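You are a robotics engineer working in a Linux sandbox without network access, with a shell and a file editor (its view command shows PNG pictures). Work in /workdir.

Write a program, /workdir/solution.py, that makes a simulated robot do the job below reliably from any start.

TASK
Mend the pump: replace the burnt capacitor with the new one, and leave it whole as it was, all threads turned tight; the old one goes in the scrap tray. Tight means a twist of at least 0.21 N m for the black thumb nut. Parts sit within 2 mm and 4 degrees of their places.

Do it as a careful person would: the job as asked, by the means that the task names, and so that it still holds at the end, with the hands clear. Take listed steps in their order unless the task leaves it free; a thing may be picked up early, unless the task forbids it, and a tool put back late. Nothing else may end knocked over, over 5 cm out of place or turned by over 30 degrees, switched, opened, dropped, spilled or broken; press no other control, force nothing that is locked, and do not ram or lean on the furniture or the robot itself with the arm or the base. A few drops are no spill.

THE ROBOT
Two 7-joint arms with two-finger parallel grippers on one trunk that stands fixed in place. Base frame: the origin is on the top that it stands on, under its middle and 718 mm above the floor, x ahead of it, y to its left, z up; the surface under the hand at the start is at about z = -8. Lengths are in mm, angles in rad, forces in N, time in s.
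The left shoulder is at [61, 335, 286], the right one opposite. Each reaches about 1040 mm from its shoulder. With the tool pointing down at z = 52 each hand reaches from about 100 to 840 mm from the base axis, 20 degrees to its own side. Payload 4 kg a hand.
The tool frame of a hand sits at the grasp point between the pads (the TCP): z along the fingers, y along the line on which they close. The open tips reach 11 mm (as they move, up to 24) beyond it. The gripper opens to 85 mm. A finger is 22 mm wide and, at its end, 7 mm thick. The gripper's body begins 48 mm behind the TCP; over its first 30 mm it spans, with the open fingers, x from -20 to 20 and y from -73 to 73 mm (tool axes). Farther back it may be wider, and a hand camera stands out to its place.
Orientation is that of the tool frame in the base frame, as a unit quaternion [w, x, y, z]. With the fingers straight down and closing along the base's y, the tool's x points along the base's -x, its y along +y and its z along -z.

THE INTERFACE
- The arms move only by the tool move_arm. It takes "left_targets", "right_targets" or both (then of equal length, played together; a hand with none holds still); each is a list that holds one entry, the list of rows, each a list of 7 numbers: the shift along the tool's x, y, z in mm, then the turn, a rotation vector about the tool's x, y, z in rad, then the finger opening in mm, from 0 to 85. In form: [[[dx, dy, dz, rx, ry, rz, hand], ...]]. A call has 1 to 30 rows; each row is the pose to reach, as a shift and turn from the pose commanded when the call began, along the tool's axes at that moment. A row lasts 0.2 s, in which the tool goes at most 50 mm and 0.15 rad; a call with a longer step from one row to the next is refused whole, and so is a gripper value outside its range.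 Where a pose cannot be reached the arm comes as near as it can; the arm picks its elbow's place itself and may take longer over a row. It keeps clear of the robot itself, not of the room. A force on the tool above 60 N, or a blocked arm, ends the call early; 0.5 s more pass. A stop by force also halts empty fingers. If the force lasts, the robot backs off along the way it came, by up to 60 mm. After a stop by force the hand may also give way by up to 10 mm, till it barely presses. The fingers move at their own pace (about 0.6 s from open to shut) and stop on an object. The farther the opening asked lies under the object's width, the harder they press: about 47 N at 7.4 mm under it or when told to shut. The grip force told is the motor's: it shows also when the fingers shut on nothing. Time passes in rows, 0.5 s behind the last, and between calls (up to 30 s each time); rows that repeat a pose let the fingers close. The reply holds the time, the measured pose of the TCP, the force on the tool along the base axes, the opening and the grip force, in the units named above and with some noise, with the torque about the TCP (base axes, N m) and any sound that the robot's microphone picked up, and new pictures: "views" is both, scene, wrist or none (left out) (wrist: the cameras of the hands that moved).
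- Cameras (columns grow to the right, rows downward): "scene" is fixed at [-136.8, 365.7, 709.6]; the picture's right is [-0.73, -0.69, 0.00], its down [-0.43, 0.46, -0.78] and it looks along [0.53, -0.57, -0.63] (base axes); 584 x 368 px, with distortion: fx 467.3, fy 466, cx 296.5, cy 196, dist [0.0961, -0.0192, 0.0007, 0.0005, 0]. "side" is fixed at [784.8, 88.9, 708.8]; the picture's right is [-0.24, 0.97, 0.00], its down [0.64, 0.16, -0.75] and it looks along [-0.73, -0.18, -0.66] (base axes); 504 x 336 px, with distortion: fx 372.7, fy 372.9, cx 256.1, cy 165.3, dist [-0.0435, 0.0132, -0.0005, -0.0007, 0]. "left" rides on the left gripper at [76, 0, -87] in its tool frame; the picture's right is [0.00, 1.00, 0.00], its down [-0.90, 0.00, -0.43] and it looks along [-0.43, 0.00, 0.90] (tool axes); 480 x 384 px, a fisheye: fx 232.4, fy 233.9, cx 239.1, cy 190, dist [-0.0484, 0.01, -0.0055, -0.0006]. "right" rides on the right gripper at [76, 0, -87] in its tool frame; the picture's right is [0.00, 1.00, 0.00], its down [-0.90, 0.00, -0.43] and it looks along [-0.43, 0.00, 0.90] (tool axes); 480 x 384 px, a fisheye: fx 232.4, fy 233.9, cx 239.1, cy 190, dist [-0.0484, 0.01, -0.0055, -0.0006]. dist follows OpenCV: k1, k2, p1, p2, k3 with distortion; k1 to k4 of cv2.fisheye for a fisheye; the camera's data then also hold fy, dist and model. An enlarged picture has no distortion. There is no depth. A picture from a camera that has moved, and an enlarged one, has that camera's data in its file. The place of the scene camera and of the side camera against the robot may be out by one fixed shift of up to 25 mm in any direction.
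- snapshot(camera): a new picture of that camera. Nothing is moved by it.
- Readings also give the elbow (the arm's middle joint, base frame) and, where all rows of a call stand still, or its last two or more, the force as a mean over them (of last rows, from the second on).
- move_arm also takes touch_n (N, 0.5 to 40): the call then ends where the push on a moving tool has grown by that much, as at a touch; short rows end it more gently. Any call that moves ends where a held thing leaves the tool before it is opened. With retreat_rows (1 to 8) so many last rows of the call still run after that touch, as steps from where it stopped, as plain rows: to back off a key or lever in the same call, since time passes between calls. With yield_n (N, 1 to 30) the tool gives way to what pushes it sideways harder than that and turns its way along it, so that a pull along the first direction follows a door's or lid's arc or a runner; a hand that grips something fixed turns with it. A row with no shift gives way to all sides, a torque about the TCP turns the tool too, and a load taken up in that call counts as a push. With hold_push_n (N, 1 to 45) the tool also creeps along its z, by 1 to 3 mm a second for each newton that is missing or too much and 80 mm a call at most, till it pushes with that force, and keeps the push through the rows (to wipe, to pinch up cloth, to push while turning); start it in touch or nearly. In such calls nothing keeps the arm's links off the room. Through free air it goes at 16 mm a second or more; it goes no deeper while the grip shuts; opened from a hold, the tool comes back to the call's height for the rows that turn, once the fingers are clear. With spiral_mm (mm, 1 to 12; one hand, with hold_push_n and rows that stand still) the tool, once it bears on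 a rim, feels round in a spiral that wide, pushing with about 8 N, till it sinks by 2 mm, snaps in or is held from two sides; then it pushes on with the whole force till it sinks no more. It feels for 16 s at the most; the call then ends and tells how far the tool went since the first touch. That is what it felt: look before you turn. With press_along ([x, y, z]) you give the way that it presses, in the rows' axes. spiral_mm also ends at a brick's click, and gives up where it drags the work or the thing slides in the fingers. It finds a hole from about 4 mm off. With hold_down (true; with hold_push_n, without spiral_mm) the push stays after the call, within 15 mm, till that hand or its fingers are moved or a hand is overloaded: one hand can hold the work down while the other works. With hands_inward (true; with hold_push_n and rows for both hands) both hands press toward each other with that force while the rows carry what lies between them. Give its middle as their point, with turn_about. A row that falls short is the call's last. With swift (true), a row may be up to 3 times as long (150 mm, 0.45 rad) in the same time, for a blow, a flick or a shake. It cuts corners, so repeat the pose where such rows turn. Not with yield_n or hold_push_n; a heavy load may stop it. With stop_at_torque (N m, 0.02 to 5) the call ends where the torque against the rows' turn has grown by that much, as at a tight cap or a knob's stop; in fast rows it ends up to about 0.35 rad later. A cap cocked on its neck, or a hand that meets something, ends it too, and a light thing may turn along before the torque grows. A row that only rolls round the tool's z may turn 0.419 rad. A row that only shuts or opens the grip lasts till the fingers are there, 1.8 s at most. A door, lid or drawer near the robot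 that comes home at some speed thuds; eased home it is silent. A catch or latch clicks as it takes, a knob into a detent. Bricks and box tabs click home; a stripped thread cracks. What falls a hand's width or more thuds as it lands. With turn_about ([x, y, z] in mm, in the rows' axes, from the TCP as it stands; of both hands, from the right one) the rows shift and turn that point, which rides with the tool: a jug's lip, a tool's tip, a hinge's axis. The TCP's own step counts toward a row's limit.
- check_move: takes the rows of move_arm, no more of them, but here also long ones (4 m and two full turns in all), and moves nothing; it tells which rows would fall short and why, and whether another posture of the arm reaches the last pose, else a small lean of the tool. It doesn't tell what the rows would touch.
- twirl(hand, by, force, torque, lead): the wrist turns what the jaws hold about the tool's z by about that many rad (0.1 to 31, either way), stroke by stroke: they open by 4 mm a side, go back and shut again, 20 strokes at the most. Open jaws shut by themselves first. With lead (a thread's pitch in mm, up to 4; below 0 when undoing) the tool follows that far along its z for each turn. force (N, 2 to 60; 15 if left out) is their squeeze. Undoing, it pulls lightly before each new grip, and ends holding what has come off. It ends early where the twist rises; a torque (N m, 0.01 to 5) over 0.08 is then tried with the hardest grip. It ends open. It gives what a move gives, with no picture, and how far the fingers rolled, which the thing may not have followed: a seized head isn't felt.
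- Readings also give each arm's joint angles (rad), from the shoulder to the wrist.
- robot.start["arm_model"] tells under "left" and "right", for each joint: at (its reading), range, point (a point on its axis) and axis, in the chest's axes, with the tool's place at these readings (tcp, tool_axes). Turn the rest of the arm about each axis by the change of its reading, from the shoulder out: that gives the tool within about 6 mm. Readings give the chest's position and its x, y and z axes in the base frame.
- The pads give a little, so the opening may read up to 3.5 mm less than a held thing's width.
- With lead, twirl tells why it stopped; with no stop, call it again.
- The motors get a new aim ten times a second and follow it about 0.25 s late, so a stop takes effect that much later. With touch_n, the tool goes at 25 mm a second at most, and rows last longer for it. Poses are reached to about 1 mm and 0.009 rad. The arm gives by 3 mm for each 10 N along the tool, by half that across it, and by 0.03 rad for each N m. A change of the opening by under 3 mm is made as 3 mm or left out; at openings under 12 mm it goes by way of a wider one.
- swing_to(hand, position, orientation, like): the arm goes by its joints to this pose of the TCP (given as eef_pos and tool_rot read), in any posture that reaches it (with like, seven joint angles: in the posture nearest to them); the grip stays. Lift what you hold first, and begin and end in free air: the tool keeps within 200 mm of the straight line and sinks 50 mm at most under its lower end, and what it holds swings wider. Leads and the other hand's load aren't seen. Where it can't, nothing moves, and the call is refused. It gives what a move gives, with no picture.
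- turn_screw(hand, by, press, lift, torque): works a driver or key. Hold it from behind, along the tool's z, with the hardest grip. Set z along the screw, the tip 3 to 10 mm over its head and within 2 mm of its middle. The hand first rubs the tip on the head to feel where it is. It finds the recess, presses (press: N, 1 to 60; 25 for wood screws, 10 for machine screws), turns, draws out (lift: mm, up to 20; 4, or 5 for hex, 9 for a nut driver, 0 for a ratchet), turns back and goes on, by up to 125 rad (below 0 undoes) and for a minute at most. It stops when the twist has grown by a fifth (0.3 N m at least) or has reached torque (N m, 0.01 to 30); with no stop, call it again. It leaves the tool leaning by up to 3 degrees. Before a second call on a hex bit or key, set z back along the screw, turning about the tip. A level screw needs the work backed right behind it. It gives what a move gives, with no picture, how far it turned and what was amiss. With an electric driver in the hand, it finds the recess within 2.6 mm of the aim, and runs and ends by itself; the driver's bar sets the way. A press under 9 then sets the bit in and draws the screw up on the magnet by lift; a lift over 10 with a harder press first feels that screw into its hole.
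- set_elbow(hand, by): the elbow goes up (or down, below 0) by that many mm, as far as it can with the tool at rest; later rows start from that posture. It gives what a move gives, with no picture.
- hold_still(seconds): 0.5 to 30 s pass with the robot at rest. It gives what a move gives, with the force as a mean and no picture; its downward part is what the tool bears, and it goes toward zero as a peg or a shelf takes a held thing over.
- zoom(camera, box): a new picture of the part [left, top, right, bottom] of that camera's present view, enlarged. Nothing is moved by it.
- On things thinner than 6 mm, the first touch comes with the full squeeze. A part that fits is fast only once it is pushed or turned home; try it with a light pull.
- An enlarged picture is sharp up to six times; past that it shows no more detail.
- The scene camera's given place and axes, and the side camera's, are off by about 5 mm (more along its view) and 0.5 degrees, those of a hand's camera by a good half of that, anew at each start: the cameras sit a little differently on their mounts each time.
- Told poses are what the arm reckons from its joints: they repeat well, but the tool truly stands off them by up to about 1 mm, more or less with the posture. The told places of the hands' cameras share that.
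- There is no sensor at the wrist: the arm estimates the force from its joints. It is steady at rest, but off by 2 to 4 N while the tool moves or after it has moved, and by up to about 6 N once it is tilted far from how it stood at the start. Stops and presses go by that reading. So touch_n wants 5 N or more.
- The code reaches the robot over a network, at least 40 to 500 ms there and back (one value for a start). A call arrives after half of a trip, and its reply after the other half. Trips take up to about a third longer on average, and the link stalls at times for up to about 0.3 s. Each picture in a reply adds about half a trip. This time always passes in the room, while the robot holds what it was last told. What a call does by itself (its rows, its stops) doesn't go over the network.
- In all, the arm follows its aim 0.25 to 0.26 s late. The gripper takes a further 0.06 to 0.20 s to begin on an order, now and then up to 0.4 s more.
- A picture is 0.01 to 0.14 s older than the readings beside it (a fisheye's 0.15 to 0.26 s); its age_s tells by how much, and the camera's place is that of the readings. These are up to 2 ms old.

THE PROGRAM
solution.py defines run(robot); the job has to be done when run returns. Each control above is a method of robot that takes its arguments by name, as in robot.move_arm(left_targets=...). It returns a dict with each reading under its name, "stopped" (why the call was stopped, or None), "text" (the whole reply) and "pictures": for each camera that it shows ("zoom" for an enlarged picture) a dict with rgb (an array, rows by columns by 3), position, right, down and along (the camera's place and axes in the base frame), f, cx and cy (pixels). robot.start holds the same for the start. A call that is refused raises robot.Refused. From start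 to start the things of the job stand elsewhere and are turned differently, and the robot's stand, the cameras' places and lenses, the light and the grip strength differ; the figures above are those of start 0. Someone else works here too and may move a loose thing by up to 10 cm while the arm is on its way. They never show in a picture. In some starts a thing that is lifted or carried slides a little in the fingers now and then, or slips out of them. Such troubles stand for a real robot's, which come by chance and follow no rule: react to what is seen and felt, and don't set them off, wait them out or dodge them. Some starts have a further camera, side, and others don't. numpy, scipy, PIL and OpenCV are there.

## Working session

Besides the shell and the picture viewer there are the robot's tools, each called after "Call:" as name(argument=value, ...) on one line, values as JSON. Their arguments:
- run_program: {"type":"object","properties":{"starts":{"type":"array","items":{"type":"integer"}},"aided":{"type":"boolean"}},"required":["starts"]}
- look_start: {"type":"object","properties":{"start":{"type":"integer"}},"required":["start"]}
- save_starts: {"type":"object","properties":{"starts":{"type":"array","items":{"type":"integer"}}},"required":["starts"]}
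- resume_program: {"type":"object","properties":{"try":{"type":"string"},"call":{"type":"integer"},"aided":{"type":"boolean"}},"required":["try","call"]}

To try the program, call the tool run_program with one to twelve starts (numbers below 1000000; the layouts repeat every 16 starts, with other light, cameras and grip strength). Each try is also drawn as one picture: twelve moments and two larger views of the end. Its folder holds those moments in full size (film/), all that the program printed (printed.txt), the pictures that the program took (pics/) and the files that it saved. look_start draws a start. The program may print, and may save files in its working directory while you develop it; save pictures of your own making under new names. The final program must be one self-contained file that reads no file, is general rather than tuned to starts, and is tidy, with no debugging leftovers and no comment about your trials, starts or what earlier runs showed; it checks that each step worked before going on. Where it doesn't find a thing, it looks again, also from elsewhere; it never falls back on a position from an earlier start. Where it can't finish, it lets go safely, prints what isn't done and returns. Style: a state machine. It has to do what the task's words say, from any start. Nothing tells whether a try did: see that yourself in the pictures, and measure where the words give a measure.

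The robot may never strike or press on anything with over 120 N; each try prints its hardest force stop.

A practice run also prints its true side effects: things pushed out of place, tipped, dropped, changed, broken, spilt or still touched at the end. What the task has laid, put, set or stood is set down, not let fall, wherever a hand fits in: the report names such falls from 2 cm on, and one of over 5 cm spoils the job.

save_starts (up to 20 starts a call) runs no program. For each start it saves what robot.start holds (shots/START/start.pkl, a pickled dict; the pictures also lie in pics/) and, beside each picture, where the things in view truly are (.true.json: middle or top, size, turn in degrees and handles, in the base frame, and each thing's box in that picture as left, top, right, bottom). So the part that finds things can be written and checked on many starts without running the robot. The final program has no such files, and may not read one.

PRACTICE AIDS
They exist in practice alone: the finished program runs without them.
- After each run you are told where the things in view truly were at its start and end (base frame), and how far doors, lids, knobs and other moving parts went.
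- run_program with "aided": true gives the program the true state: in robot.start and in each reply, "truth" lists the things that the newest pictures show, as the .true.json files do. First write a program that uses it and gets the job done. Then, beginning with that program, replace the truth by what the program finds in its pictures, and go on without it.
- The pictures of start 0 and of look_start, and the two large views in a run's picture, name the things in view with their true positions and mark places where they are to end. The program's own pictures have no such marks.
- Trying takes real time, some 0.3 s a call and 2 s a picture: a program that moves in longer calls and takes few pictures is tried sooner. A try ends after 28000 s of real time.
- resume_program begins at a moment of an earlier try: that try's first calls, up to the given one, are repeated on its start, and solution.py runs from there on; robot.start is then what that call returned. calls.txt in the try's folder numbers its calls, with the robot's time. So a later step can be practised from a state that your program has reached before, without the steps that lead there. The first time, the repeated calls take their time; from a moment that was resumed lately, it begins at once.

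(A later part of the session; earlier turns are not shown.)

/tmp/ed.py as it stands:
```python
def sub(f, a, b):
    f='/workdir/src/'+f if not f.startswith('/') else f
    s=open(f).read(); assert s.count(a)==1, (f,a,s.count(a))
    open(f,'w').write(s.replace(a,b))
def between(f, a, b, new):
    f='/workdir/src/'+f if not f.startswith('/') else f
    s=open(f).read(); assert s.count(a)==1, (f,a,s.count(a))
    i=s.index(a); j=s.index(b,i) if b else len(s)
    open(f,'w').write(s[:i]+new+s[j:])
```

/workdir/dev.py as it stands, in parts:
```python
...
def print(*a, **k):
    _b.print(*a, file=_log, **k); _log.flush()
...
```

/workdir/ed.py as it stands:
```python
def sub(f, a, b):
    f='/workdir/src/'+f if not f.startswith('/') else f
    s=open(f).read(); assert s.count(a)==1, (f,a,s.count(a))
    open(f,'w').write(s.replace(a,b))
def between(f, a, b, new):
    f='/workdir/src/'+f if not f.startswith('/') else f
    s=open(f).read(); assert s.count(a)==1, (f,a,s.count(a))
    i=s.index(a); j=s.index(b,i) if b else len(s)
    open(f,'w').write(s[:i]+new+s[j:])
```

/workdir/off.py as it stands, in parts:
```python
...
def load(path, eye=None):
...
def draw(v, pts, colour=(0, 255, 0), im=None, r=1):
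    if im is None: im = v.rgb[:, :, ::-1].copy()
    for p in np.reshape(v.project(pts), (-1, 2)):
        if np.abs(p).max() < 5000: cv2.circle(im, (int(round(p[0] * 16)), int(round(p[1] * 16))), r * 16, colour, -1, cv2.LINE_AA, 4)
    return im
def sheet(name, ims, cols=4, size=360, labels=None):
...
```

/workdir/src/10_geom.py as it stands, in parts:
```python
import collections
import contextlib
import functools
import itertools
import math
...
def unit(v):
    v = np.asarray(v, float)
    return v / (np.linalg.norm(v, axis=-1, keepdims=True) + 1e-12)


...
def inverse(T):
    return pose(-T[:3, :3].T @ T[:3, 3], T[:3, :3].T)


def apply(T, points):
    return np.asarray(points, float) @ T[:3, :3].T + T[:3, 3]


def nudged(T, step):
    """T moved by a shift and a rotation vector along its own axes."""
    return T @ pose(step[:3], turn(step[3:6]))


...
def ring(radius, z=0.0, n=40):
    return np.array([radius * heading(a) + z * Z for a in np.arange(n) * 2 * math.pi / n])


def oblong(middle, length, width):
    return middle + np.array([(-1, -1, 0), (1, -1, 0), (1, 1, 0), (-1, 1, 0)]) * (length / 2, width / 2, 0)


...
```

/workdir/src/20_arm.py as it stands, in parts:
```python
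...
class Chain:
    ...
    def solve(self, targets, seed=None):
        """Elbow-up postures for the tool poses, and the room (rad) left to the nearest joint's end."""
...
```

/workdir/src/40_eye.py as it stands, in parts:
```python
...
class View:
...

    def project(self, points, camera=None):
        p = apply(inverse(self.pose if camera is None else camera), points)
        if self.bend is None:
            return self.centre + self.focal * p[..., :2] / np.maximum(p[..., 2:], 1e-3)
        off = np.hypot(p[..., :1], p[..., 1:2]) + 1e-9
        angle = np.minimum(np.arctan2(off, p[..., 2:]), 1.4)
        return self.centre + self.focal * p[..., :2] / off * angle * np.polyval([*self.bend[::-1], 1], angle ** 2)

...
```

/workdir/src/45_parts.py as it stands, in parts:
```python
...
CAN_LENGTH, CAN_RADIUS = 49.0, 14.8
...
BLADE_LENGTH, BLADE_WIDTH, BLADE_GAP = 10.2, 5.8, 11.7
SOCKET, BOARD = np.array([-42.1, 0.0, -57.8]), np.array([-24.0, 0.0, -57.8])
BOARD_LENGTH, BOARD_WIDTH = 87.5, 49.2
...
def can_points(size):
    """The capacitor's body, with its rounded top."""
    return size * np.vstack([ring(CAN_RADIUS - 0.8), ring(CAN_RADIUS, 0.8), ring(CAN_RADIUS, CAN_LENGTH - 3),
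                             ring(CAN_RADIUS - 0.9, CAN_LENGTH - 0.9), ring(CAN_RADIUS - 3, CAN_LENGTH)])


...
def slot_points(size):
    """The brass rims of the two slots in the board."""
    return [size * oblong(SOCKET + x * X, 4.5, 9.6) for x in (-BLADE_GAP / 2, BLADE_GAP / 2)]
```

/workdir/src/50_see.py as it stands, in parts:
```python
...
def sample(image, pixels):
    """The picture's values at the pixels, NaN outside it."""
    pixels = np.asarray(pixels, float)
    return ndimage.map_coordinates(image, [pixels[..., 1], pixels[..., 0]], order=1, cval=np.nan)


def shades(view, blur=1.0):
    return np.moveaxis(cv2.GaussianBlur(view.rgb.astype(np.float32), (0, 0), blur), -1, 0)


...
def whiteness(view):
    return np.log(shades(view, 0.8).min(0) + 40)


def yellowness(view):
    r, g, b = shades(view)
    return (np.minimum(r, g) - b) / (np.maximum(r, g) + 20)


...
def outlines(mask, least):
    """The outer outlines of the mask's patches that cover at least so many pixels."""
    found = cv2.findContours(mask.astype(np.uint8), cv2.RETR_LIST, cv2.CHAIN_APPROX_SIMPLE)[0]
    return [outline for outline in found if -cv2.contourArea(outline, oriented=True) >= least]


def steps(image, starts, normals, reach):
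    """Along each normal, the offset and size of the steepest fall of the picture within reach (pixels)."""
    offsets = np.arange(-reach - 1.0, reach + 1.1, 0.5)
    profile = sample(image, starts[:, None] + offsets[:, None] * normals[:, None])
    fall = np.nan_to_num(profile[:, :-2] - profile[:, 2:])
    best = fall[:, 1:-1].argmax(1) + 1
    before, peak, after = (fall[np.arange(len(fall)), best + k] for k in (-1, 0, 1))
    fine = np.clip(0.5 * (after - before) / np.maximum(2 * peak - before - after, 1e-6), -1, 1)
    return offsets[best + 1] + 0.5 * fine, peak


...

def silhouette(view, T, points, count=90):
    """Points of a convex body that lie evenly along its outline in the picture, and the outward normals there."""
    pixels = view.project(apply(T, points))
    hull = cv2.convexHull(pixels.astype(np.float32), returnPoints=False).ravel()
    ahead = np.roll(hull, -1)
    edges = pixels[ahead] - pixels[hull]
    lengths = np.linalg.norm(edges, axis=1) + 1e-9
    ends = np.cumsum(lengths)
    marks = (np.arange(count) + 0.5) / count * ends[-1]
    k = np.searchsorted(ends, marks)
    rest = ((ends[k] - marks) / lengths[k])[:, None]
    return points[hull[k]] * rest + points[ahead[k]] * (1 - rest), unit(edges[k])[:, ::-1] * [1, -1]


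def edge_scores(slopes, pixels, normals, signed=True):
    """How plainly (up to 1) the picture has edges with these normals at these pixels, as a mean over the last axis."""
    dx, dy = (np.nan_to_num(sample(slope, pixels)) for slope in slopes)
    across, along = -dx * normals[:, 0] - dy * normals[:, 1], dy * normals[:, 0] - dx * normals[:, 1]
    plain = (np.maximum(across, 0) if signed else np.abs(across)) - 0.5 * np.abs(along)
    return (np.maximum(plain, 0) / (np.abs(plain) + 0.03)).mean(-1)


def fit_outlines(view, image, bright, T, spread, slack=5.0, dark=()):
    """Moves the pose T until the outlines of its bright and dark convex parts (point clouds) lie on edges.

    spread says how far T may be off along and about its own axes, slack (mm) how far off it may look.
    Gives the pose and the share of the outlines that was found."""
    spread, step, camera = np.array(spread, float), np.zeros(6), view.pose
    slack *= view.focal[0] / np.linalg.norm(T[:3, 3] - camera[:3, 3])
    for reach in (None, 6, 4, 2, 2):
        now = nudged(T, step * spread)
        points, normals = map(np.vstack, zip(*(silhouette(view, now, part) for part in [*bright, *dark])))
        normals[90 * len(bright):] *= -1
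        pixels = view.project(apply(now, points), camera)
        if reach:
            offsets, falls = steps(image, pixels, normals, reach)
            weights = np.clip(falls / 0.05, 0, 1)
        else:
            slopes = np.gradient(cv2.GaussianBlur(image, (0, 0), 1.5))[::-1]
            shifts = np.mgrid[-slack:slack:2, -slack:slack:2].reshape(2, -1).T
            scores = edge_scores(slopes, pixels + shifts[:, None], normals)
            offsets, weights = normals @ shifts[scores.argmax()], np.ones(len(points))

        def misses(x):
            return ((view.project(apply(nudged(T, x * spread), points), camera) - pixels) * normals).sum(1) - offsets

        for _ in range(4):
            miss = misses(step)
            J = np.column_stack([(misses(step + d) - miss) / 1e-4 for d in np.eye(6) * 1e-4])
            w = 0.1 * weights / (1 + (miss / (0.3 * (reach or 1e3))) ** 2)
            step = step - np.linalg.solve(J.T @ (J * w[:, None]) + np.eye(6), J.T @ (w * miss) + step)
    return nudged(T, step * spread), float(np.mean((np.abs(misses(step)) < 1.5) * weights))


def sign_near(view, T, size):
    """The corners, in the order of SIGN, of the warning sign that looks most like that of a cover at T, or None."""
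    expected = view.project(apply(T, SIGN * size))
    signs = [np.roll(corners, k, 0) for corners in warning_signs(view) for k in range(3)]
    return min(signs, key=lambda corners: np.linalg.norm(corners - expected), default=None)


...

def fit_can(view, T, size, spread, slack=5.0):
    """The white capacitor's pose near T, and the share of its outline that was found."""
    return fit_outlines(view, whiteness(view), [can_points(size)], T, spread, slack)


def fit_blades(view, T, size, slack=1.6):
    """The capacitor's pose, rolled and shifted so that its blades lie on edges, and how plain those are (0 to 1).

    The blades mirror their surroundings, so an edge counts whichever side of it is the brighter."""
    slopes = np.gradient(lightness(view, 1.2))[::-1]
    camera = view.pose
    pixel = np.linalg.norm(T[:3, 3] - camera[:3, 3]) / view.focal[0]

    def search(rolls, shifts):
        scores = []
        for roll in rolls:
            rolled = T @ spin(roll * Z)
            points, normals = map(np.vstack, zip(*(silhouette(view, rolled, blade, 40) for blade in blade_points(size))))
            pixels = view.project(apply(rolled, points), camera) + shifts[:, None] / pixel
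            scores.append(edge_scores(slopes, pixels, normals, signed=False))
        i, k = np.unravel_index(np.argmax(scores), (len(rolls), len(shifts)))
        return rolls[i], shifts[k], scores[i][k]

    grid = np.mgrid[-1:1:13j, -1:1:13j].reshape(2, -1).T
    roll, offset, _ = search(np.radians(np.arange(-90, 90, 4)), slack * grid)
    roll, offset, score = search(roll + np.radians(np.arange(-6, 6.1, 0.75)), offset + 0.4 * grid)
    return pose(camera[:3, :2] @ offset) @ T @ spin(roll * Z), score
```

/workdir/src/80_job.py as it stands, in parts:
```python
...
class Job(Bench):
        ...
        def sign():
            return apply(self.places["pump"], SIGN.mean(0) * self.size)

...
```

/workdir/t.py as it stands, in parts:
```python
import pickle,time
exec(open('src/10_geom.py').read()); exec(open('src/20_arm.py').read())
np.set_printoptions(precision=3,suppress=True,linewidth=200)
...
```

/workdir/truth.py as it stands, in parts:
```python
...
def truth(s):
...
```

View /workdir/view/a.png

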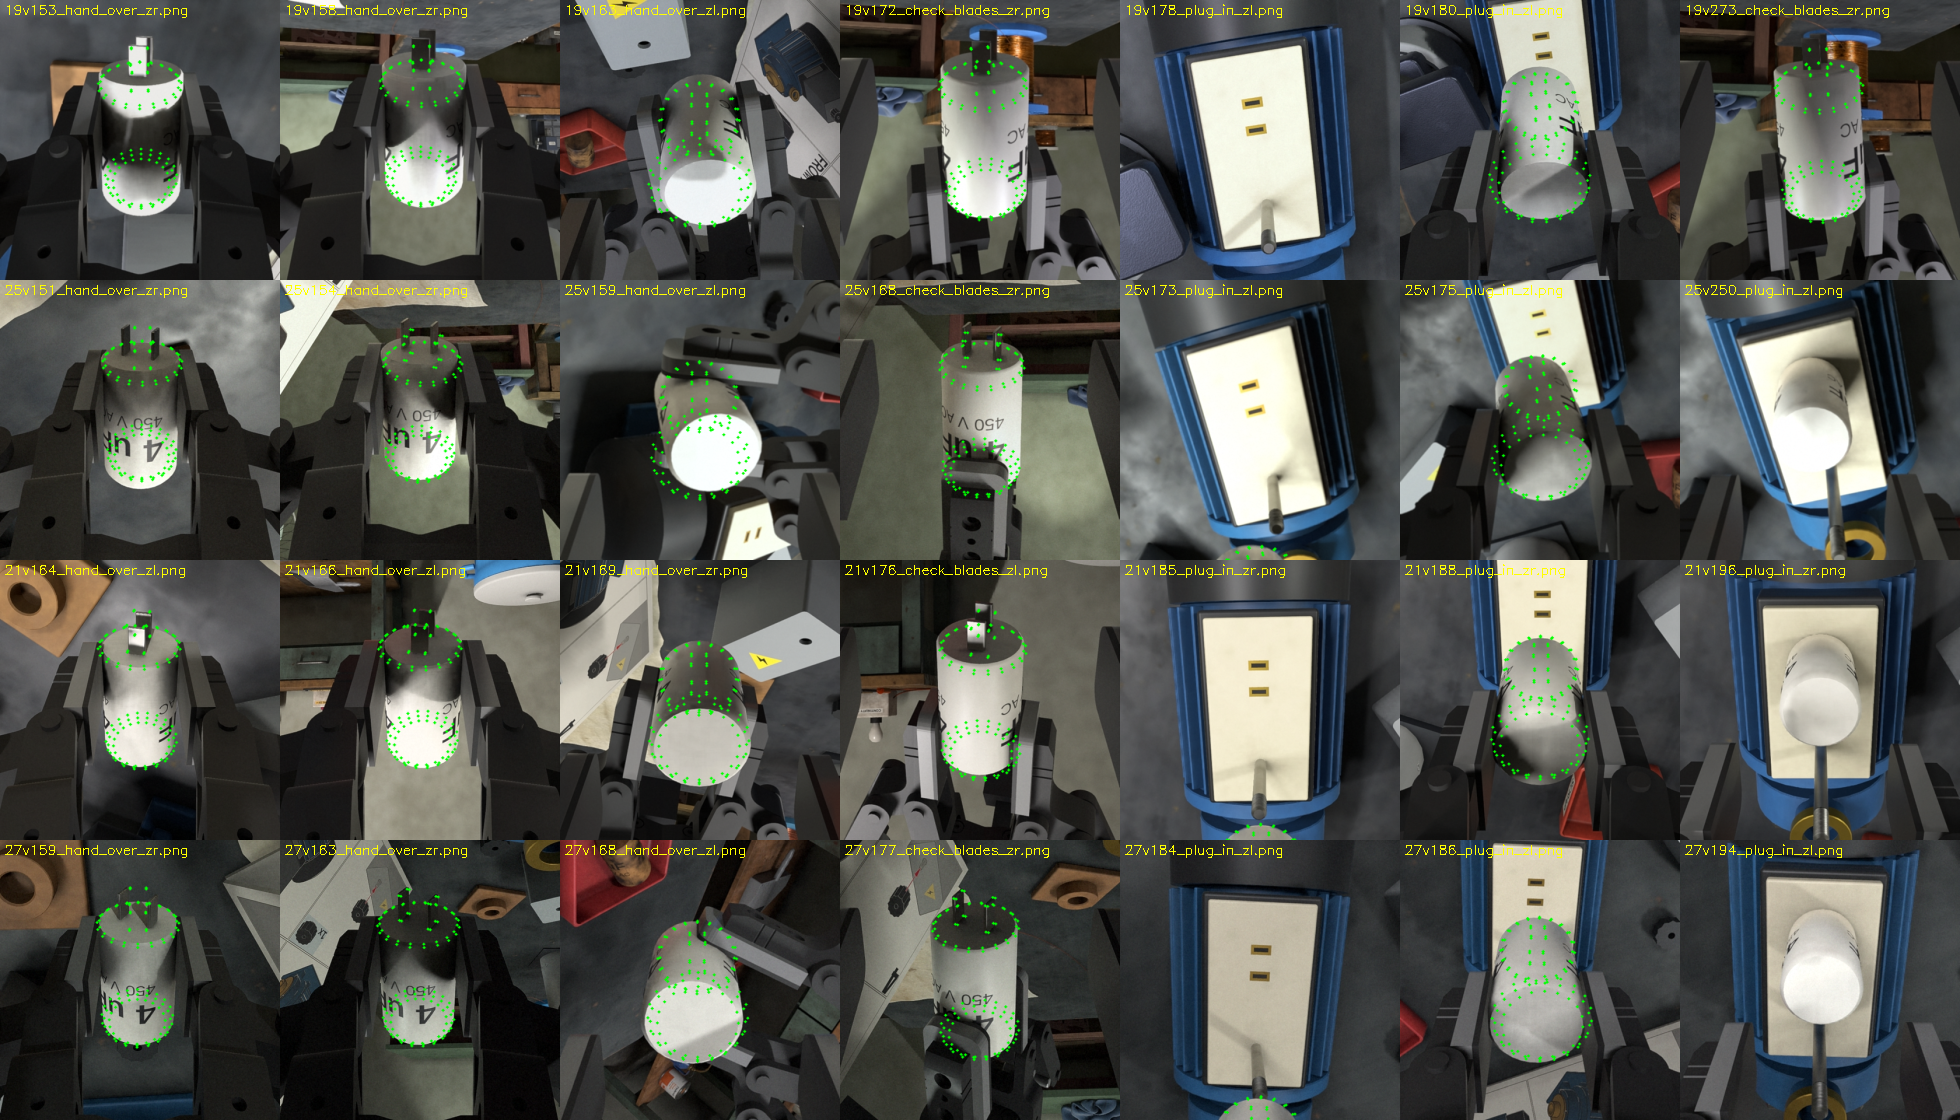

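```bash
cd /workdir && cp -r src src_013 && cat > /tmp/e.py <<'E'
import sys; sys.path.insert(0,'/workdir')
from ed import *
between('50_see.py','def steps(','def silhouette(','''def steps(image, starts, normals, reach, signed=True):
    """Along each normal, the offset and size of the picture's steepest fall (or rise) within reach (pixels)."""
    offsets = np.arange(-reach - 1.0, reach + 1.1, 0.5)
    profile = sample(image, starts[:, None] + offsets[:, None] * normals[:, None])
    fall = np.nan_to_num(profile[:, :-2] - profile[:, 2:])
    fall = fall if signed else np.abs(fall)
    best = fall[:, 1:-1].argmax(1) + 1
    before, peak, after = (fall[np.arange(len(fall)), best + k] for k in (-1, 0, 1))
    fine = np.clip(0.5 * (after - before) / np.maximum(2 * peak - before - after, 1e-6), -1, 1)
    return offsets[best + 1] + 0.5 * fine, peak


def warning_signs(view):
    """The corners (pixels) of each yellow warning triangle."""
    yellow, (red, _, blue) = yellowness(view), shades(view)
    signs = []
    for outline in (outline for level in (0.33, 0.22, 0.45, 0.14) for outline in outlines(yellow > level, 300)):
        hull = cv2.convexHull(outline)
        corners = cv2.approxPolyDP(hull, 0.06 * cv2.arcLength(hull, True), True)[:, 0].astype(float)
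        if len(corners) != 3 or any(np.linalg.norm((sign - corners).mean(0)) < 8 for sign in signs):
            continue
        area = np.linalg.det(corners[1:] - corners[0]) / 2
        if not 0.8 < cv2.contourArea(outline) / abs(area) < 1.35:
            continue
        corners = corners[::int(np.sign(area))]
        for reach in (5, 2):
            sides = []
            for a, b in zip(corners, np.roll(corners, -1, 0)):
                along = a + np.linspace(0.12, 0.88, 30)[:, None] * (b - a)
                normal = np.tile(unit(b - a)[::-1] * [1, -1], (30, 1))
                edge = along + steps(-blue / np.maximum(red, 1), along, normal, reach)[0][:, None] * normal
                dx, dy, x, y = cv2.fitLine(edge.astype(np.float32), cv2.DIST_HUBER, 0.4, 0.01, 0.001).ravel()
                sides.append([dy, -dx, y * dx - x * dy])
            corners = np.cross(np.roll(sides, 1, 0), sides)
            corners = corners[:, :2] / corners[:, 2:]
        signs.append(corners)
    return signs


''')
between('50_see.py','def edge_scores(','def sign_near(','''def edge_scores(slopes, pixels, normals, signed=True):
    """How plainly (up to 1) the picture has edges with these normals at these pixels, as a mean over the last axis."""
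    dx, dy = (np.nan_to_num(sample(slope, pixels)) for slope in slopes)
    across, along = -dx * normals[:, 0] - dy * normals[:, 1], dy * normals[:, 0] - dx * normals[:, 1]
    plain = (np.maximum(across, 0) if signed else np.abs(across)) - 0.5 * np.abs(along)
    return (np.maximum(plain, 0) / (np.abs(plain) + 0.03)).mean(-1)


class EdgeFit:
    """Moves a thing until its edges lie on those in the views.

    edges(view, T) gives the points of the thing's edges and their normals in the picture; where they are signed,
    the normals point to the darker side. spread says how far the pose may be off along and about its own axes."""

    def __init__(self, views, edges, signed, T, spread):
        self.views, self.edges, self.signed, self.T, self.spread = views, edges, signed, T, np.array(spread, float)
        self.cameras, self.images = [view.pose for view in views], [whiteness(view) for view in views]
        self.slopes = [np.gradient(cv2.GaussianBlur(image, (0, 0), 1.2))[::-1] for image in self.images]
        self.scales = [view.focal[0] / np.linalg.norm((T - view.pose)[:3, 3]) for view in views]

    def pose(self, x):
        return nudged(self.T, x[:6] * self.spread)

    def pixels(self, x, k, points):
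        """Each view but the first may also be shifted by a millimetre or so."""
        play = self.scales[k] * x[4 + 2 * k:6 + 2 * k] if k else 0
        return self.views[k].project(apply(self.pose(x), points), self.cameras[k]) + play

    def matches(self, x, k, reach, slack):
        """The edge points in view k, their normals, where they belong and how surely."""
        points, normals = self.edges(self.views[k], self.pose(x))
        pixels = self.pixels(x, k, points)
        if reach:
            offsets, falls = steps(self.images[k], pixels, normals, reach, self.signed)
            return points, normals, pixels + offsets[:, None] * normals, np.clip(falls / 0.05, 0, 1)
        slack *= self.scales[k]
        shifts = np.mgrid[-slack:slack:2, -slack:slack:2].reshape(2, -1).T
        scores = edge_scores(self.slopes[k], pixels + shifts[:, None], normals, self.signed)
        return points, normals, pixels + shifts[scores.argmax()], np.ones(len(points))

    def settle(self, start, slack):
        """From the start (in spreads), which may look slack mm off: the pose and how much of the edges was found."""
        x = np.r_[start, np.zeros(2 * len(self.views) - 2)]
        for reach in (None, 6, 4, 3, 2, 2):
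            points, *rest = zip(*(self.matches(x, k, reach, slack) for k in range(len(self.views))))
            normals, wanted, weights = map(np.concatenate, rest)

            def misses(x):
                return ((np.vstack([self.pixels(x, *each) for each in enumerate(points)]) - wanted) * normals).sum(1)

            J = np.column_stack([misses(x + d) for d in np.eye(len(x)) * 1e-4]) * 1e4 - misses(x)[:, None] * 1e4
            for _ in range(4):
                miss = misses(x)
                w = 0.1 * weights / (1 + (miss / (0.3 * reach)) ** 2) if reach else 0.1 * weights
                x = x - np.linalg.solve(J.T @ (J * w[:, None]) + np.eye(len(x)), J.T @ (w * miss) + x * bool(reach))
        return self.pose(x), float(np.mean(np.exp(-misses(x) ** 2) * weights))


def fit_board(view, T, size, slots):
    """The pump's pose near T by its white board, with or without the slots in it, and how much of that was found."""
    def edges(view, T):
        parts = [size * oblong(BOARD, BOARD_LENGTH, BOARD_WIDTH), *slot_points(size) * slots]
        points, normals = map(np.vstack, zip(*(silhouette(view, T, part) for part in parts)))
        return points, np.r_[normals[:90], -normals[90:]]

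    return EdgeFit([view], edges, True, T, [6, 6, 0.01, 1e-4, 1e-4, 0.06]).settle(np.zeros(6), 8.0)


def fit_can(views, T, size, spread, slack):
    """The capacitor's pose near T, and how much of its outline and of the end in view was found."""
    body = can_points(size)

    def edges(view, T):
        height = apply(inverse(T), view.pose[:3, 3])[2]
        ends = [body[:40]] * int(height < -5) + [body[-40:]] * int(height > CAN_LENGTH * size + 5)
        return map(np.vstack, zip(silhouette(view, T, body), *(silhouette(view, T, end, 40) for end in ends)))

    fit = EdgeFit(views, edges, False, T, spread)
    loose = np.eye(6)[np.greater(spread, [2, 2, 2, 0.04, 0.04, 1])]
    return max((fit.settle(start, slack) for start in [np.zeros(6), *loose, *-loose]), key=lambda found: found[1])


''')
between('50_see.py','def fit_can(view, T','def fit_blades(','')
sub('50_see.py','''    pixels = np.asarray(pixels, float)
    return ndimage.map_coordinates(image, [pixels[..., 1], pixels[..., 0]], order=1, cval=np.nan)
''','''    places = np.reshape(np.float32(pixels), (-1, *np.shape(pixels)[-2:]))
    return cv2.remap(image, places, None, cv2.INTER_LINEAR, borderValue=np.nan).reshape(np.shape(pixels)[:-1])
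''')
sub('40_eye.py','''    def project(self, points''','''    def within(self, T):
        """The same view, with its place given in the frame T."""
        view = copy.copy(self)
        view.told = inverse(T) @ self.told
        return view

    def project(self, points''')
sub('10_geom.py','import contextlib\n','import contextlib\nimport copy\n')
E
python3 /tmp/e.py; cat > t/fit.py <<'E'
import sys,time; sys.path.insert(0,'/workdir')
from off import *
ims=[];labs=[]
def show(v,T,found,name,dt):
    t=v.truth.get('new capacitor')
    print('  ',name,'dpos',apply(T,(CAN_LENGTH-BLADE_LENGTH)/2*v.size*Z)-t['centre'],'dtilt %.1f'%(math.degrees(math.acos(T[2,2]))-t['tilt']),'found %.2f'%found,'%.1fs'%dt)
for run in sys.argv[1:]:
    print(run); vs=[]
    for f in sorted(glob.glob(f'runs/{run}/v*_hand_over_*.png')+glob.glob(f'runs/{run}/v*_check_blades_*.png')+glob.glob(f'runs/{run}/v*_plug_in_*.png'))[:6]:
        v=load(f); v.can=v.tool@v.grasp if v.holds else v.other_tool@v.other_grasp; vs.append(v)
        if len(vs)==5: continue
        t0=time.time(); T,found=fit_can([v],v.can,v.size,[4,4,4,0.15,0.15,1e-4],7); show(v,T,found,f.split('/')[-1],time.time()-t0)
        ims.append(draw(v,apply(T,can_points(v.size)[np.r_[0:40,120:200]]),r=1));labs.append(run[-2:]+f.split('/')[-1]+' %.2f'%found)
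    t0=time.time(); T,found=fit_can([vs[2],vs[1]],vs[1].can,v.size,[4,4,4,0.15,0.15,1e-4],7); show(vs[2],T,found,'both',time.time()-t0)
sheet('a',ims,5,380,labs)
E
OMP_NUM_THREADS=1 python3 t/fit.py 013_start19 013_start25 013_start21 013_start27
```

```text
013_start19
   v153_hand_over_zr.png dpos [-0.1   1.64 -2.84] dtilt 11.0 found 0.28 0.2s
   v158_hand_over_zr.png dpos [ 0.06 -1.78  1.86] dtilt 1.2 found 0.44 0.2s
   v163_hand_over_zl.png dpos [0.57 4.29 2.05] dtilt 3.5 found 0.39 0.2s
   v172_check_blades_zr.png dpos [ 0.9  -2.12  1.02] dtilt 2.3 found 0.63 0.2s
   v180_plug_in_zl.png dpos [0.39 1.69 4.28] dtilt -4.0 found 0.40 0.2s
   both dpos [0.29 1.74 0.96] dtilt 1.0 found 0.37 0.3s
013_start25
   v151_hand_over_zr.png dpos [-1.3   0.58 -0.53] dtilt 0.1 found 0.59 0.2s
   v154_hand_over_zr.png dpos [-0.07  1.76 -0.12] dtilt 0.1 found 0.55 0.2s
   v159_hand_over_zl.png dpos [0.5  1.73 1.98] dtilt -0.3 found 0.39 0.1s
   v168_check_blades_zr.png dpos [-0.26  1.34  0.53] dtilt 0.5 found 0.71 0.2s
   v175_plug_in_zl.png dpos [-1.02 -1.69 -1.55] dtilt 1.0 found 0.44 0.1s
   both dpos [0.26 1.29 1.41] dtilt -0.3 found 0.40 0.3s
013_start21
   v164_hand_over_zl.png dpos [ 0.08  0.76 -0.91] dtilt 0.2 found 0.57 0.2s
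   v166_hand_over_zl.png dpos [ 0.23  0.56 -0.73] dtilt 0.0 found 0.63 0.2s
   v169_hand_over_zr.png dpos [ 0.21 -1.76  0.89] dtilt -0.0 found 0.47 0.1s
   v176_check_blades_zl.png dpos [ 0.41  1.54 -1.37] dtilt -0.1 found 0.72 0.2s
   v188_plug_in_zr.png dpos [ 0.48 -0.11 -0.05] dtilt 0.3 found 0.46 0.1s
   both dpos [ 0.2  -0.32  0.29] dtilt -0.8 found 0.49 0.3s
013_start27
   v159_hand_over_zr.png dpos [0.42 0.83 2.9 ] dtilt 0.0 found 0.62 0.2s
   v163_hand_over_zr.png dpos [-0.44 -1.01  2.15] dtilt 0.2 found 0.56 0.2s
   v168_hand_over_zl.png dpos [-0.91 -1.23  1.37] dtilt -1.1 found 0.36 0.1s
   v177_check_blades_zr.png dpos [ 0.45 -2.82  1.6 ] dtilt 0.2 found 0.65 0.2s
   v186_plug_in_zl.png dpos [ 2.43 -0.63 -2.57] dtilt 2.9 found 0.45 0.1s
   both dpos [-0.48  0.09  1.71] dtilt -0.7 found 0.43 0.3s
```

View /workdir/view/a.png

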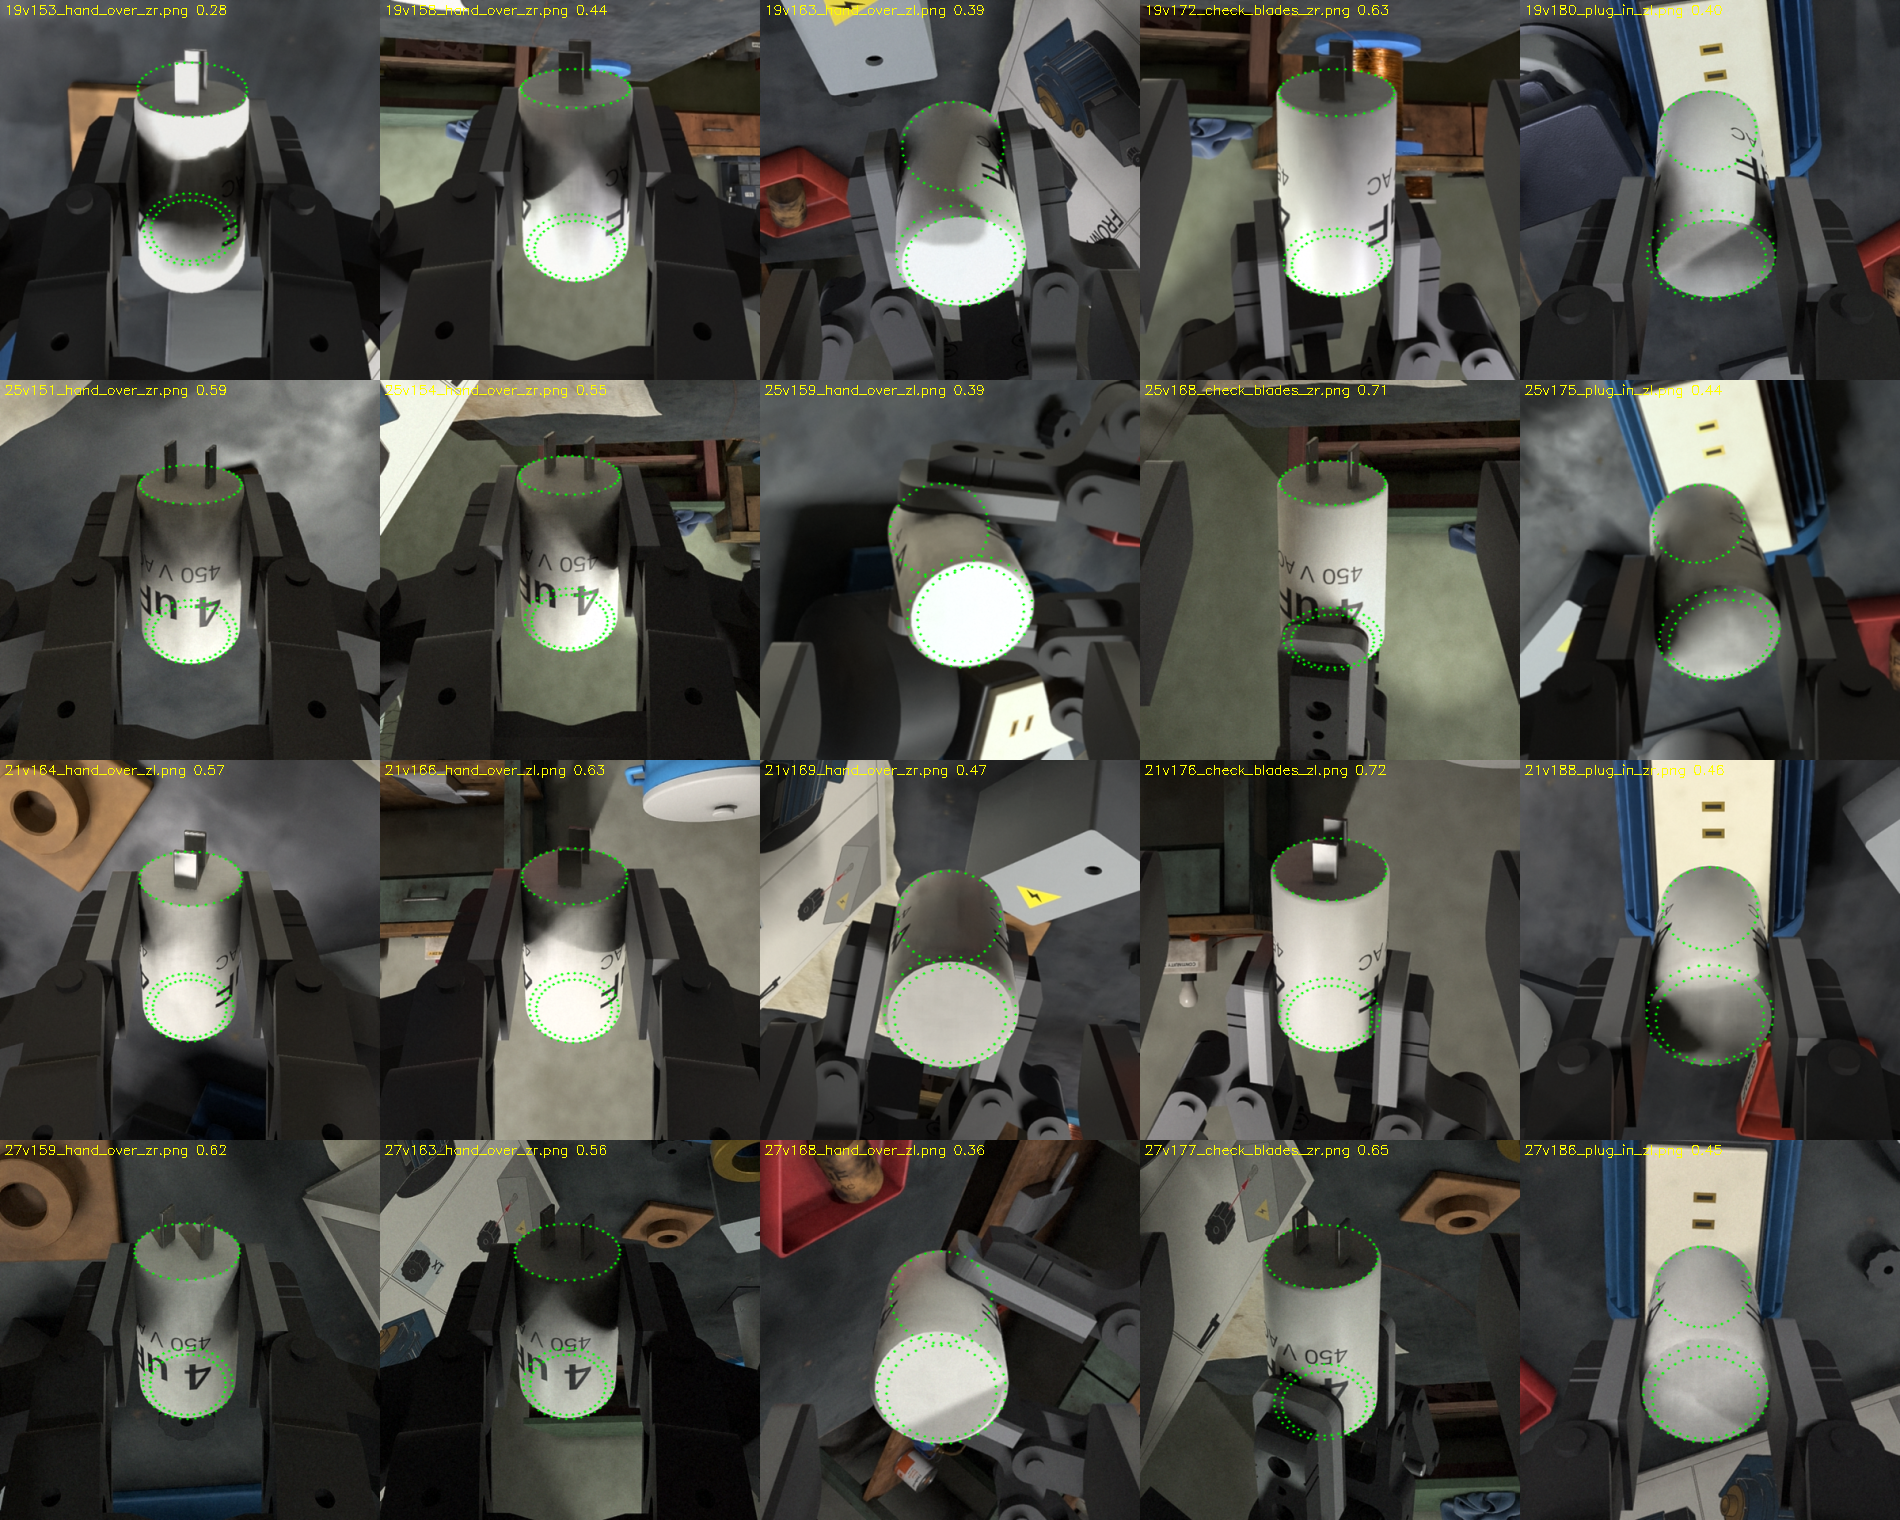

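```bash
cd /workdir && python3 - <<'E'
import cv2,glob,numpy as np
fs=[glob.glob('runs/013_start20/v203*.png')[0],glob.glob('runs/013_start21/v196*.png')[0],glob.glob('runs/013_start16/v137*.png')[0],glob.glob('runs/013_start27/v186*.png')[0]]
boxes=[(150,100,350,300),(160,190,360,390),(100,130,300,330),(140,260,340,460)]
cv2.imwrite('view/a.png',np.hstack([cv2.resize(cv2.imread(f)[b[1]:b[3],b[0]:b[2]],None,fx=2.4,fy=2.4,interpolation=cv2.INTER_CUBIC) for f,b in zip(fs,boxes)]))
E
```

```text
(no output)
```

View /workdir/view/a.png

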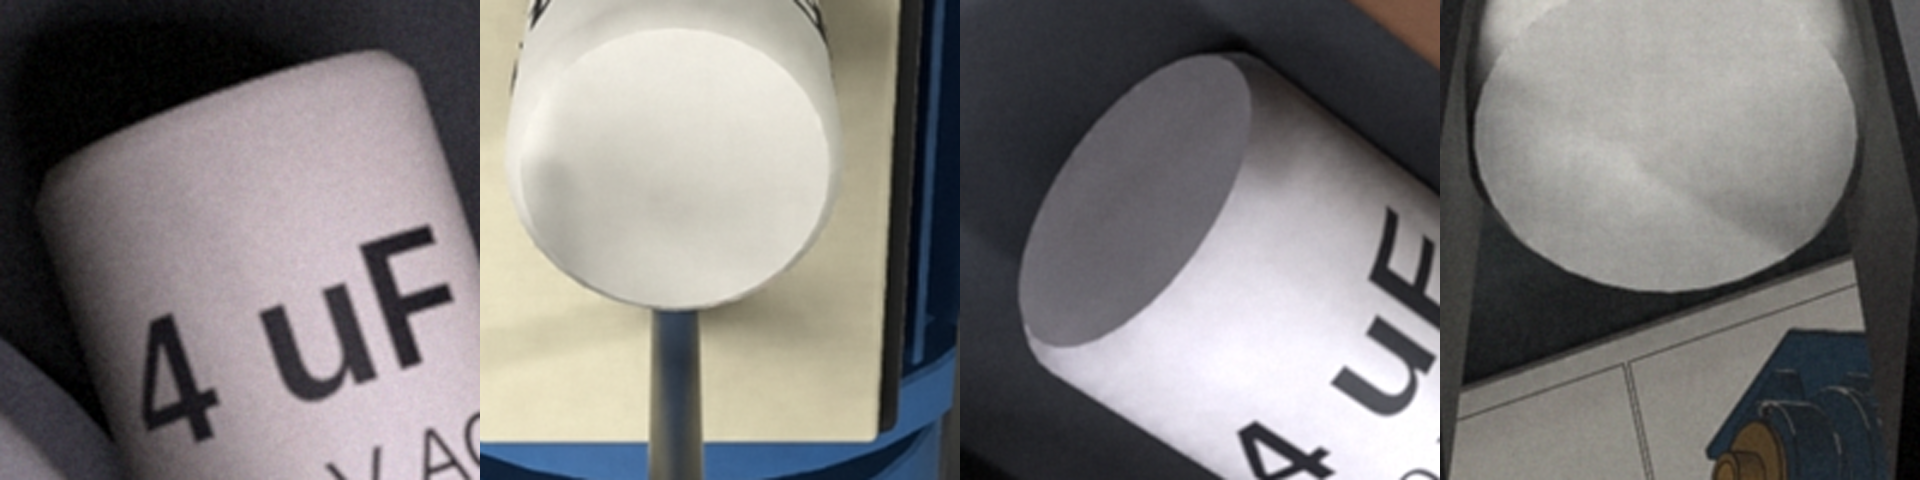

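```bash
cd /workdir && cat > t/shape.py <<'E'
import sys,time; sys.path.insert(0,'/workdir')
from off import *
G=fit_can.__globals__
P=dict(L=49.0,a=1.5,b=1.5,c=0.0)
def cp(size): return size*np.vstack([ring(CAN_RADIUS-P['c']),ring(CAN_RADIUS,P['c']),ring(CAN_RADIUS,P['L']-P['b']),ring(CAN_RADIUS-P['a'],P['L'])])
G['can_points']=cp
items=[]
for run in sorted(glob.glob('runs/013_*')):
    fs=sorted(glob.glob(f'{run}/v*_hand_over_*.png')+glob.glob(f'{run}/v*_check_blades_*.png')+glob.glob(f'{run}/v*_plug_in_*.png'))[:6]
    for i,f in enumerate(fs):
        if i==4: continue
        v=load(f); can=v.tool@v.grasp if v.holds else v.other_tool@v.other_grasp; ts=v.truth['blue water pump']['size'][0]/222.6
        T,found=fit_can([v],can,ts,[4,4,4,0.15,0.15,1e-4],7)
        if found>0.33: items.append((v,T,ts,i))
print(len(items))
def score(verbose=False):
    s=[]
    for v,T,ts,i in items:
        T2,f=fit_can([v],T,ts,[2,2,2,0.04,0.04,1e-4],0.6); s.append(f)
        if verbose:
            t=v.truth['new capacitor']; d=apply(T2,(CAN_LENGTH-BLADE_LENGTH)/2*ts*Z)-t['centre']
            print(v.path[5:],'depth err %.1f'%(d@unit(T2[:3,3]-v.pose[:3,3])),d,'dtilt %.1f'%(math.degrees(math.acos(T2[2,2]))-t['tilt']),'%.2f'%f)
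    return np.mean(s)
for it in range(2):
    for k,vals in (('a',(1,1.25,1.5,1.75,2,2.5)),('b',(1,1.5,2,2.5)),('L',(48,48.5,49,49.3,49.6,50)),('c',(0,0.3,0.6))):
        r=[]
        for x in vals: P[k]=x; r.append(score())
        P[k]=vals[int(np.argmax(r))]; print(k,vals,np.round(r,3).tolist())
score(True)
E
OMP_NUM_THREADS=1 python3 t/shape.py
```

```text
25
a (1, 1.25, 1.5, 1.75, 2, 2.5) [0.536, 0.562, 0.549, 0.533, 0.525, 0.507]
b (1, 1.5, 2, 2.5) [0.511, 0.562, 0.56, 0.551]
L (48, 48.5, 49, 49.3, 49.6, 50) [0.577, 0.577, 0.562, 0.549, 0.536, 0.525]
c (0, 0.3, 0.6) [0.577, 0.584, 0.594]
a (1, 1.25, 1.5, 1.75, 2, 2.5) [0.57, 0.594, 0.583, 0.553, 0.54, 0.52]
b (1, 1.5, 2, 2.5) [0.55, 0.594, 0.596, 0.578]
L (48, 48.5, 49, 49.3, 49.6, 50) [0.607, 0.596, 0.586, 0.576, 0.561, 0.547]
c (0, 0.3, 0.6) [0.57, 0.59, 0.607]
013_start18/v148_hand_over_zr depth err 0.3 [1.   0.51 0.36] dtilt -0.6 0.56
013_start18/v153_hand_over_zr depth err 1.0 [-0.06  1.12  1.15] dtilt -0.9 0.51
013_start18/v158_hand_over_zl depth err -1.4 [-0.64  0.33  1.53] dtilt 0.4 0.46
013_start18/v166_check_blades_zr depth err 0.3 [-0.82  0.39  0.95] dtilt 0.2 0.71
013_start18/v175_plug_in_zl depth err 0.6 [ 0.11 -1.01 -0.17] dtilt 0.5 0.65
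013_start19/v153_hand_over_zr depth err -2.0 [0.03 0.24 2.23] dtilt -0.5 0.61
013_start19/v158_hand_over_zr depth err -2.5 [ 0.05 -2.21  1.91] dtilt -0.1 0.55
013_start19/v163_hand_over_zl depth err -1.5 [0.3  1.23 0.92] dtilt -0.2 0.70
013_start19/v172_check_blades_zr depth err -3.1 [ 0.9  -2.95  1.2 ] dtilt 2.0 0.66
013_start19/v180_plug_in_zl depth err -0.7 [-0.15 -0.39  1.02] dtilt 0.2 0.71
013_start21/v164_hand_over_zl depth err 3.9 [-2.08 -0.21 -3.37] dtilt -1.1 0.54
013_start21/v166_hand_over_zl depth err 2.2 [ 0.22 -2.14 -0.64] dtilt -1.1 0.55
013_start21/v169_hand_over_zr depth err 1.1 [-0.05  1.15 -0.11] dtilt -0.9 0.65
013_start21/v176_check_blades_zl depth err 0.9 [ 0.39 -0.8  -1.29] dtilt -0.4 0.64
013_start21/v188_plug_in_zr depth err 1.7 [ 0.82 -1.03 -1.21] dtilt 0.3 0.65
013_start25/v151_hand_over_zr depth err 0.9 [-1.23  0.56 -0.25] dtilt -0.6 0.62
013_start25/v154_hand_over_zr depth err -0.1 [0.   0.02 0.58] dtilt 3.7 0.49
013_start25/v159_hand_over_zl depth err -1.6 [-0.26  1.14  1.37] dtilt -0.7 0.60
013_start25/v168_check_blades_zr depth err 1.1 [-0.28  1.19  0.7 ] dtilt 2.6 0.59
013_start25/v175_plug_in_zl depth err -0.7 [-0.39 -0.24  1.06] dtilt 0.6 0.67
013_start27/v159_hand_over_zr depth err -1.2 [ 0.03 -0.33  1.61] dtilt -1.0 0.60
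013_start27/v163_hand_over_zr depth err -0.1 [-0.47  0.67  1.72] dtilt -0.8 0.54
013_start27/v168_hand_over_zl depth err -1.9 [-0.21  1.35  2.16] dtilt 0.1 0.65
013_start27/v177_check_blades_zr depth err -1.5 [ 0.45 -1.11  1.16] dtilt -0.6 0.61
013_start27/v186_plug_in_zl depth err 0.0 [ 0.8  -0.44  0.43] dtilt 0.0 0.66
```

```bash
cd /workdir && python3 - <<'E'
s=open('t/shape.py').read()
s=s.replace("P=dict(L=49.0,a=1.5,b=1.5,c=0.0)","P=dict(L=48.5,a=1.3,b=1.7,c=0.8,d=1.0)").replace("ring(CAN_RADIUS,P['c'])","ring(CAN_RADIUS,P['d'])")
s=s.replace("(('a',(1,1.25,1.5,1.75,2,2.5)),('b',(1,1.5,2,2.5)),('L',(48,48.5,49,49.3,49.6,50)),('c',(0,0.3,0.6)))","(('c',(0.4,0.55,0.7,0.85,1.0,1.3)),('d',(0.3,0.6,1,1.5,2,3)),('L',(47,47.5,48,48.3,48.6,49,49.5)),('a',(1.2,1.3,1.4,1.5)),('b',(1.3,1.5,1.7,2,2.3)))").replace("range(2)","range(3)")
open('t/shape.py','w').write(s)
E
OMP_NUM_THREADS=1 python3 t/shape.py | tail -31
```

```text
a (1.2, 1.3, 1.4, 1.5) [0.64, 0.648, 0.645, 0.637]
b (1.3, 1.5, 1.7, 2, 2.3) [0.616, 0.634, 0.648, 0.645, 0.628]
c (0.4, 0.55, 0.7, 0.85, 1.0, 1.3) [0.62, 0.637, 0.647, 0.648, 0.638, 0.6]
d (0.3, 0.6, 1, 1.5, 2, 3) [0.616, 0.639, 0.648, 0.644, 0.639, 0.627]
L (47, 47.5, 48, 48.3, 48.6, 49, 49.5) [0.575, 0.621, 0.645, 0.648, 0.639, 0.624, 0.596]
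a (1.2, 1.3, 1.4, 1.5) [0.64, 0.648, 0.645, 0.637]
b (1.3, 1.5, 1.7, 2, 2.3) [0.616, 0.634, 0.648, 0.645, 0.628]
013_start18/v148_hand_over_zr depth err -0.6 [0.42 0.22 0.96] dtilt 0.4 0.62
013_start18/v153_hand_over_zr depth err -0.3 [-0.04 -0.2   1.  ] dtilt 0.5 0.54
013_start18/v158_hand_over_zl depth err -0.8 [-0.69  0.04  1.06] dtilt 0.5 0.46
013_start18/v166_check_blades_zr depth err 0.2 [-0.83  0.26  0.85] dtilt 0.6 0.75
013_start18/v175_plug_in_zl depth err 0.6 [ 0.11 -0.85 -0.26] dtilt 0.5 0.65
013_start19/v158_hand_over_zr depth err -2.7 [ 0.09 -2.4   1.8 ] dtilt 0.6 0.56
013_start19/v163_hand_over_zl depth err -1.3 [0.26 1.13 0.66] dtilt -0.2 0.73
013_start19/v172_check_blades_zr depth err -3.0 [ 0.9  -2.85  1.08] dtilt 2.3 0.63
013_start19/v180_plug_in_zl depth err -0.9 [-0.07 -0.11  1.03] dtilt 0.1 0.72
013_start21/v164_hand_over_zl depth err 2.4 [-1.03  0.3  -2.29] dtilt 0.2 0.60
013_start21/v166_hand_over_zl depth err 1.2 [ 0.21 -1.16 -0.74] dtilt -0.0 0.67
013_start21/v169_hand_over_zr depth err 1.3 [-0.03  1.25 -0.38] dtilt -0.9 0.71
013_start21/v176_check_blades_zl depth err 0.9 [ 0.42 -0.7  -1.4 ] dtilt -0.0 0.76
013_start21/v188_plug_in_zr depth err 1.7 [ 0.77 -0.91 -1.34] dtilt 0.3 0.63
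013_start25/v151_hand_over_zr depth err 0.7 [-1.05  0.52 -0.15] dtilt 0.1 0.61
013_start25/v154_hand_over_zr depth err 1.4 [-0.03  1.36 -0.08] dtilt -0.0 0.59
013_start25/v159_hand_over_zl depth err -1.8 [0.11 1.23 1.39] dtilt -0.8 0.64
013_start25/v168_check_blades_zr depth err 1.2 [-0.25  1.25  0.5 ] dtilt 0.5 0.72
013_start25/v175_plug_in_zl depth err -0.8 [-0.36 -0.08  0.98] dtilt 0.6 0.70
013_start27/v159_hand_over_zr depth err -2.1 [0.23 0.3  2.23] dtilt 0.1 0.67
013_start27/v163_hand_over_zr depth err -1.0 [-0.41 -0.2   1.9 ] dtilt 0.2 0.63
013_start27/v168_hand_over_zl depth err -1.6 [-0.16  1.04  1.96] dtilt 0.2 0.63
013_start27/v177_check_blades_zr depth err -1.9 [ 0.47 -1.59  1.19] dtilt 0.3 0.65
013_start27/v186_plug_in_zl depth err 0.0 [ 0.66 -0.42  0.35] dtilt 0.0 0.67
```

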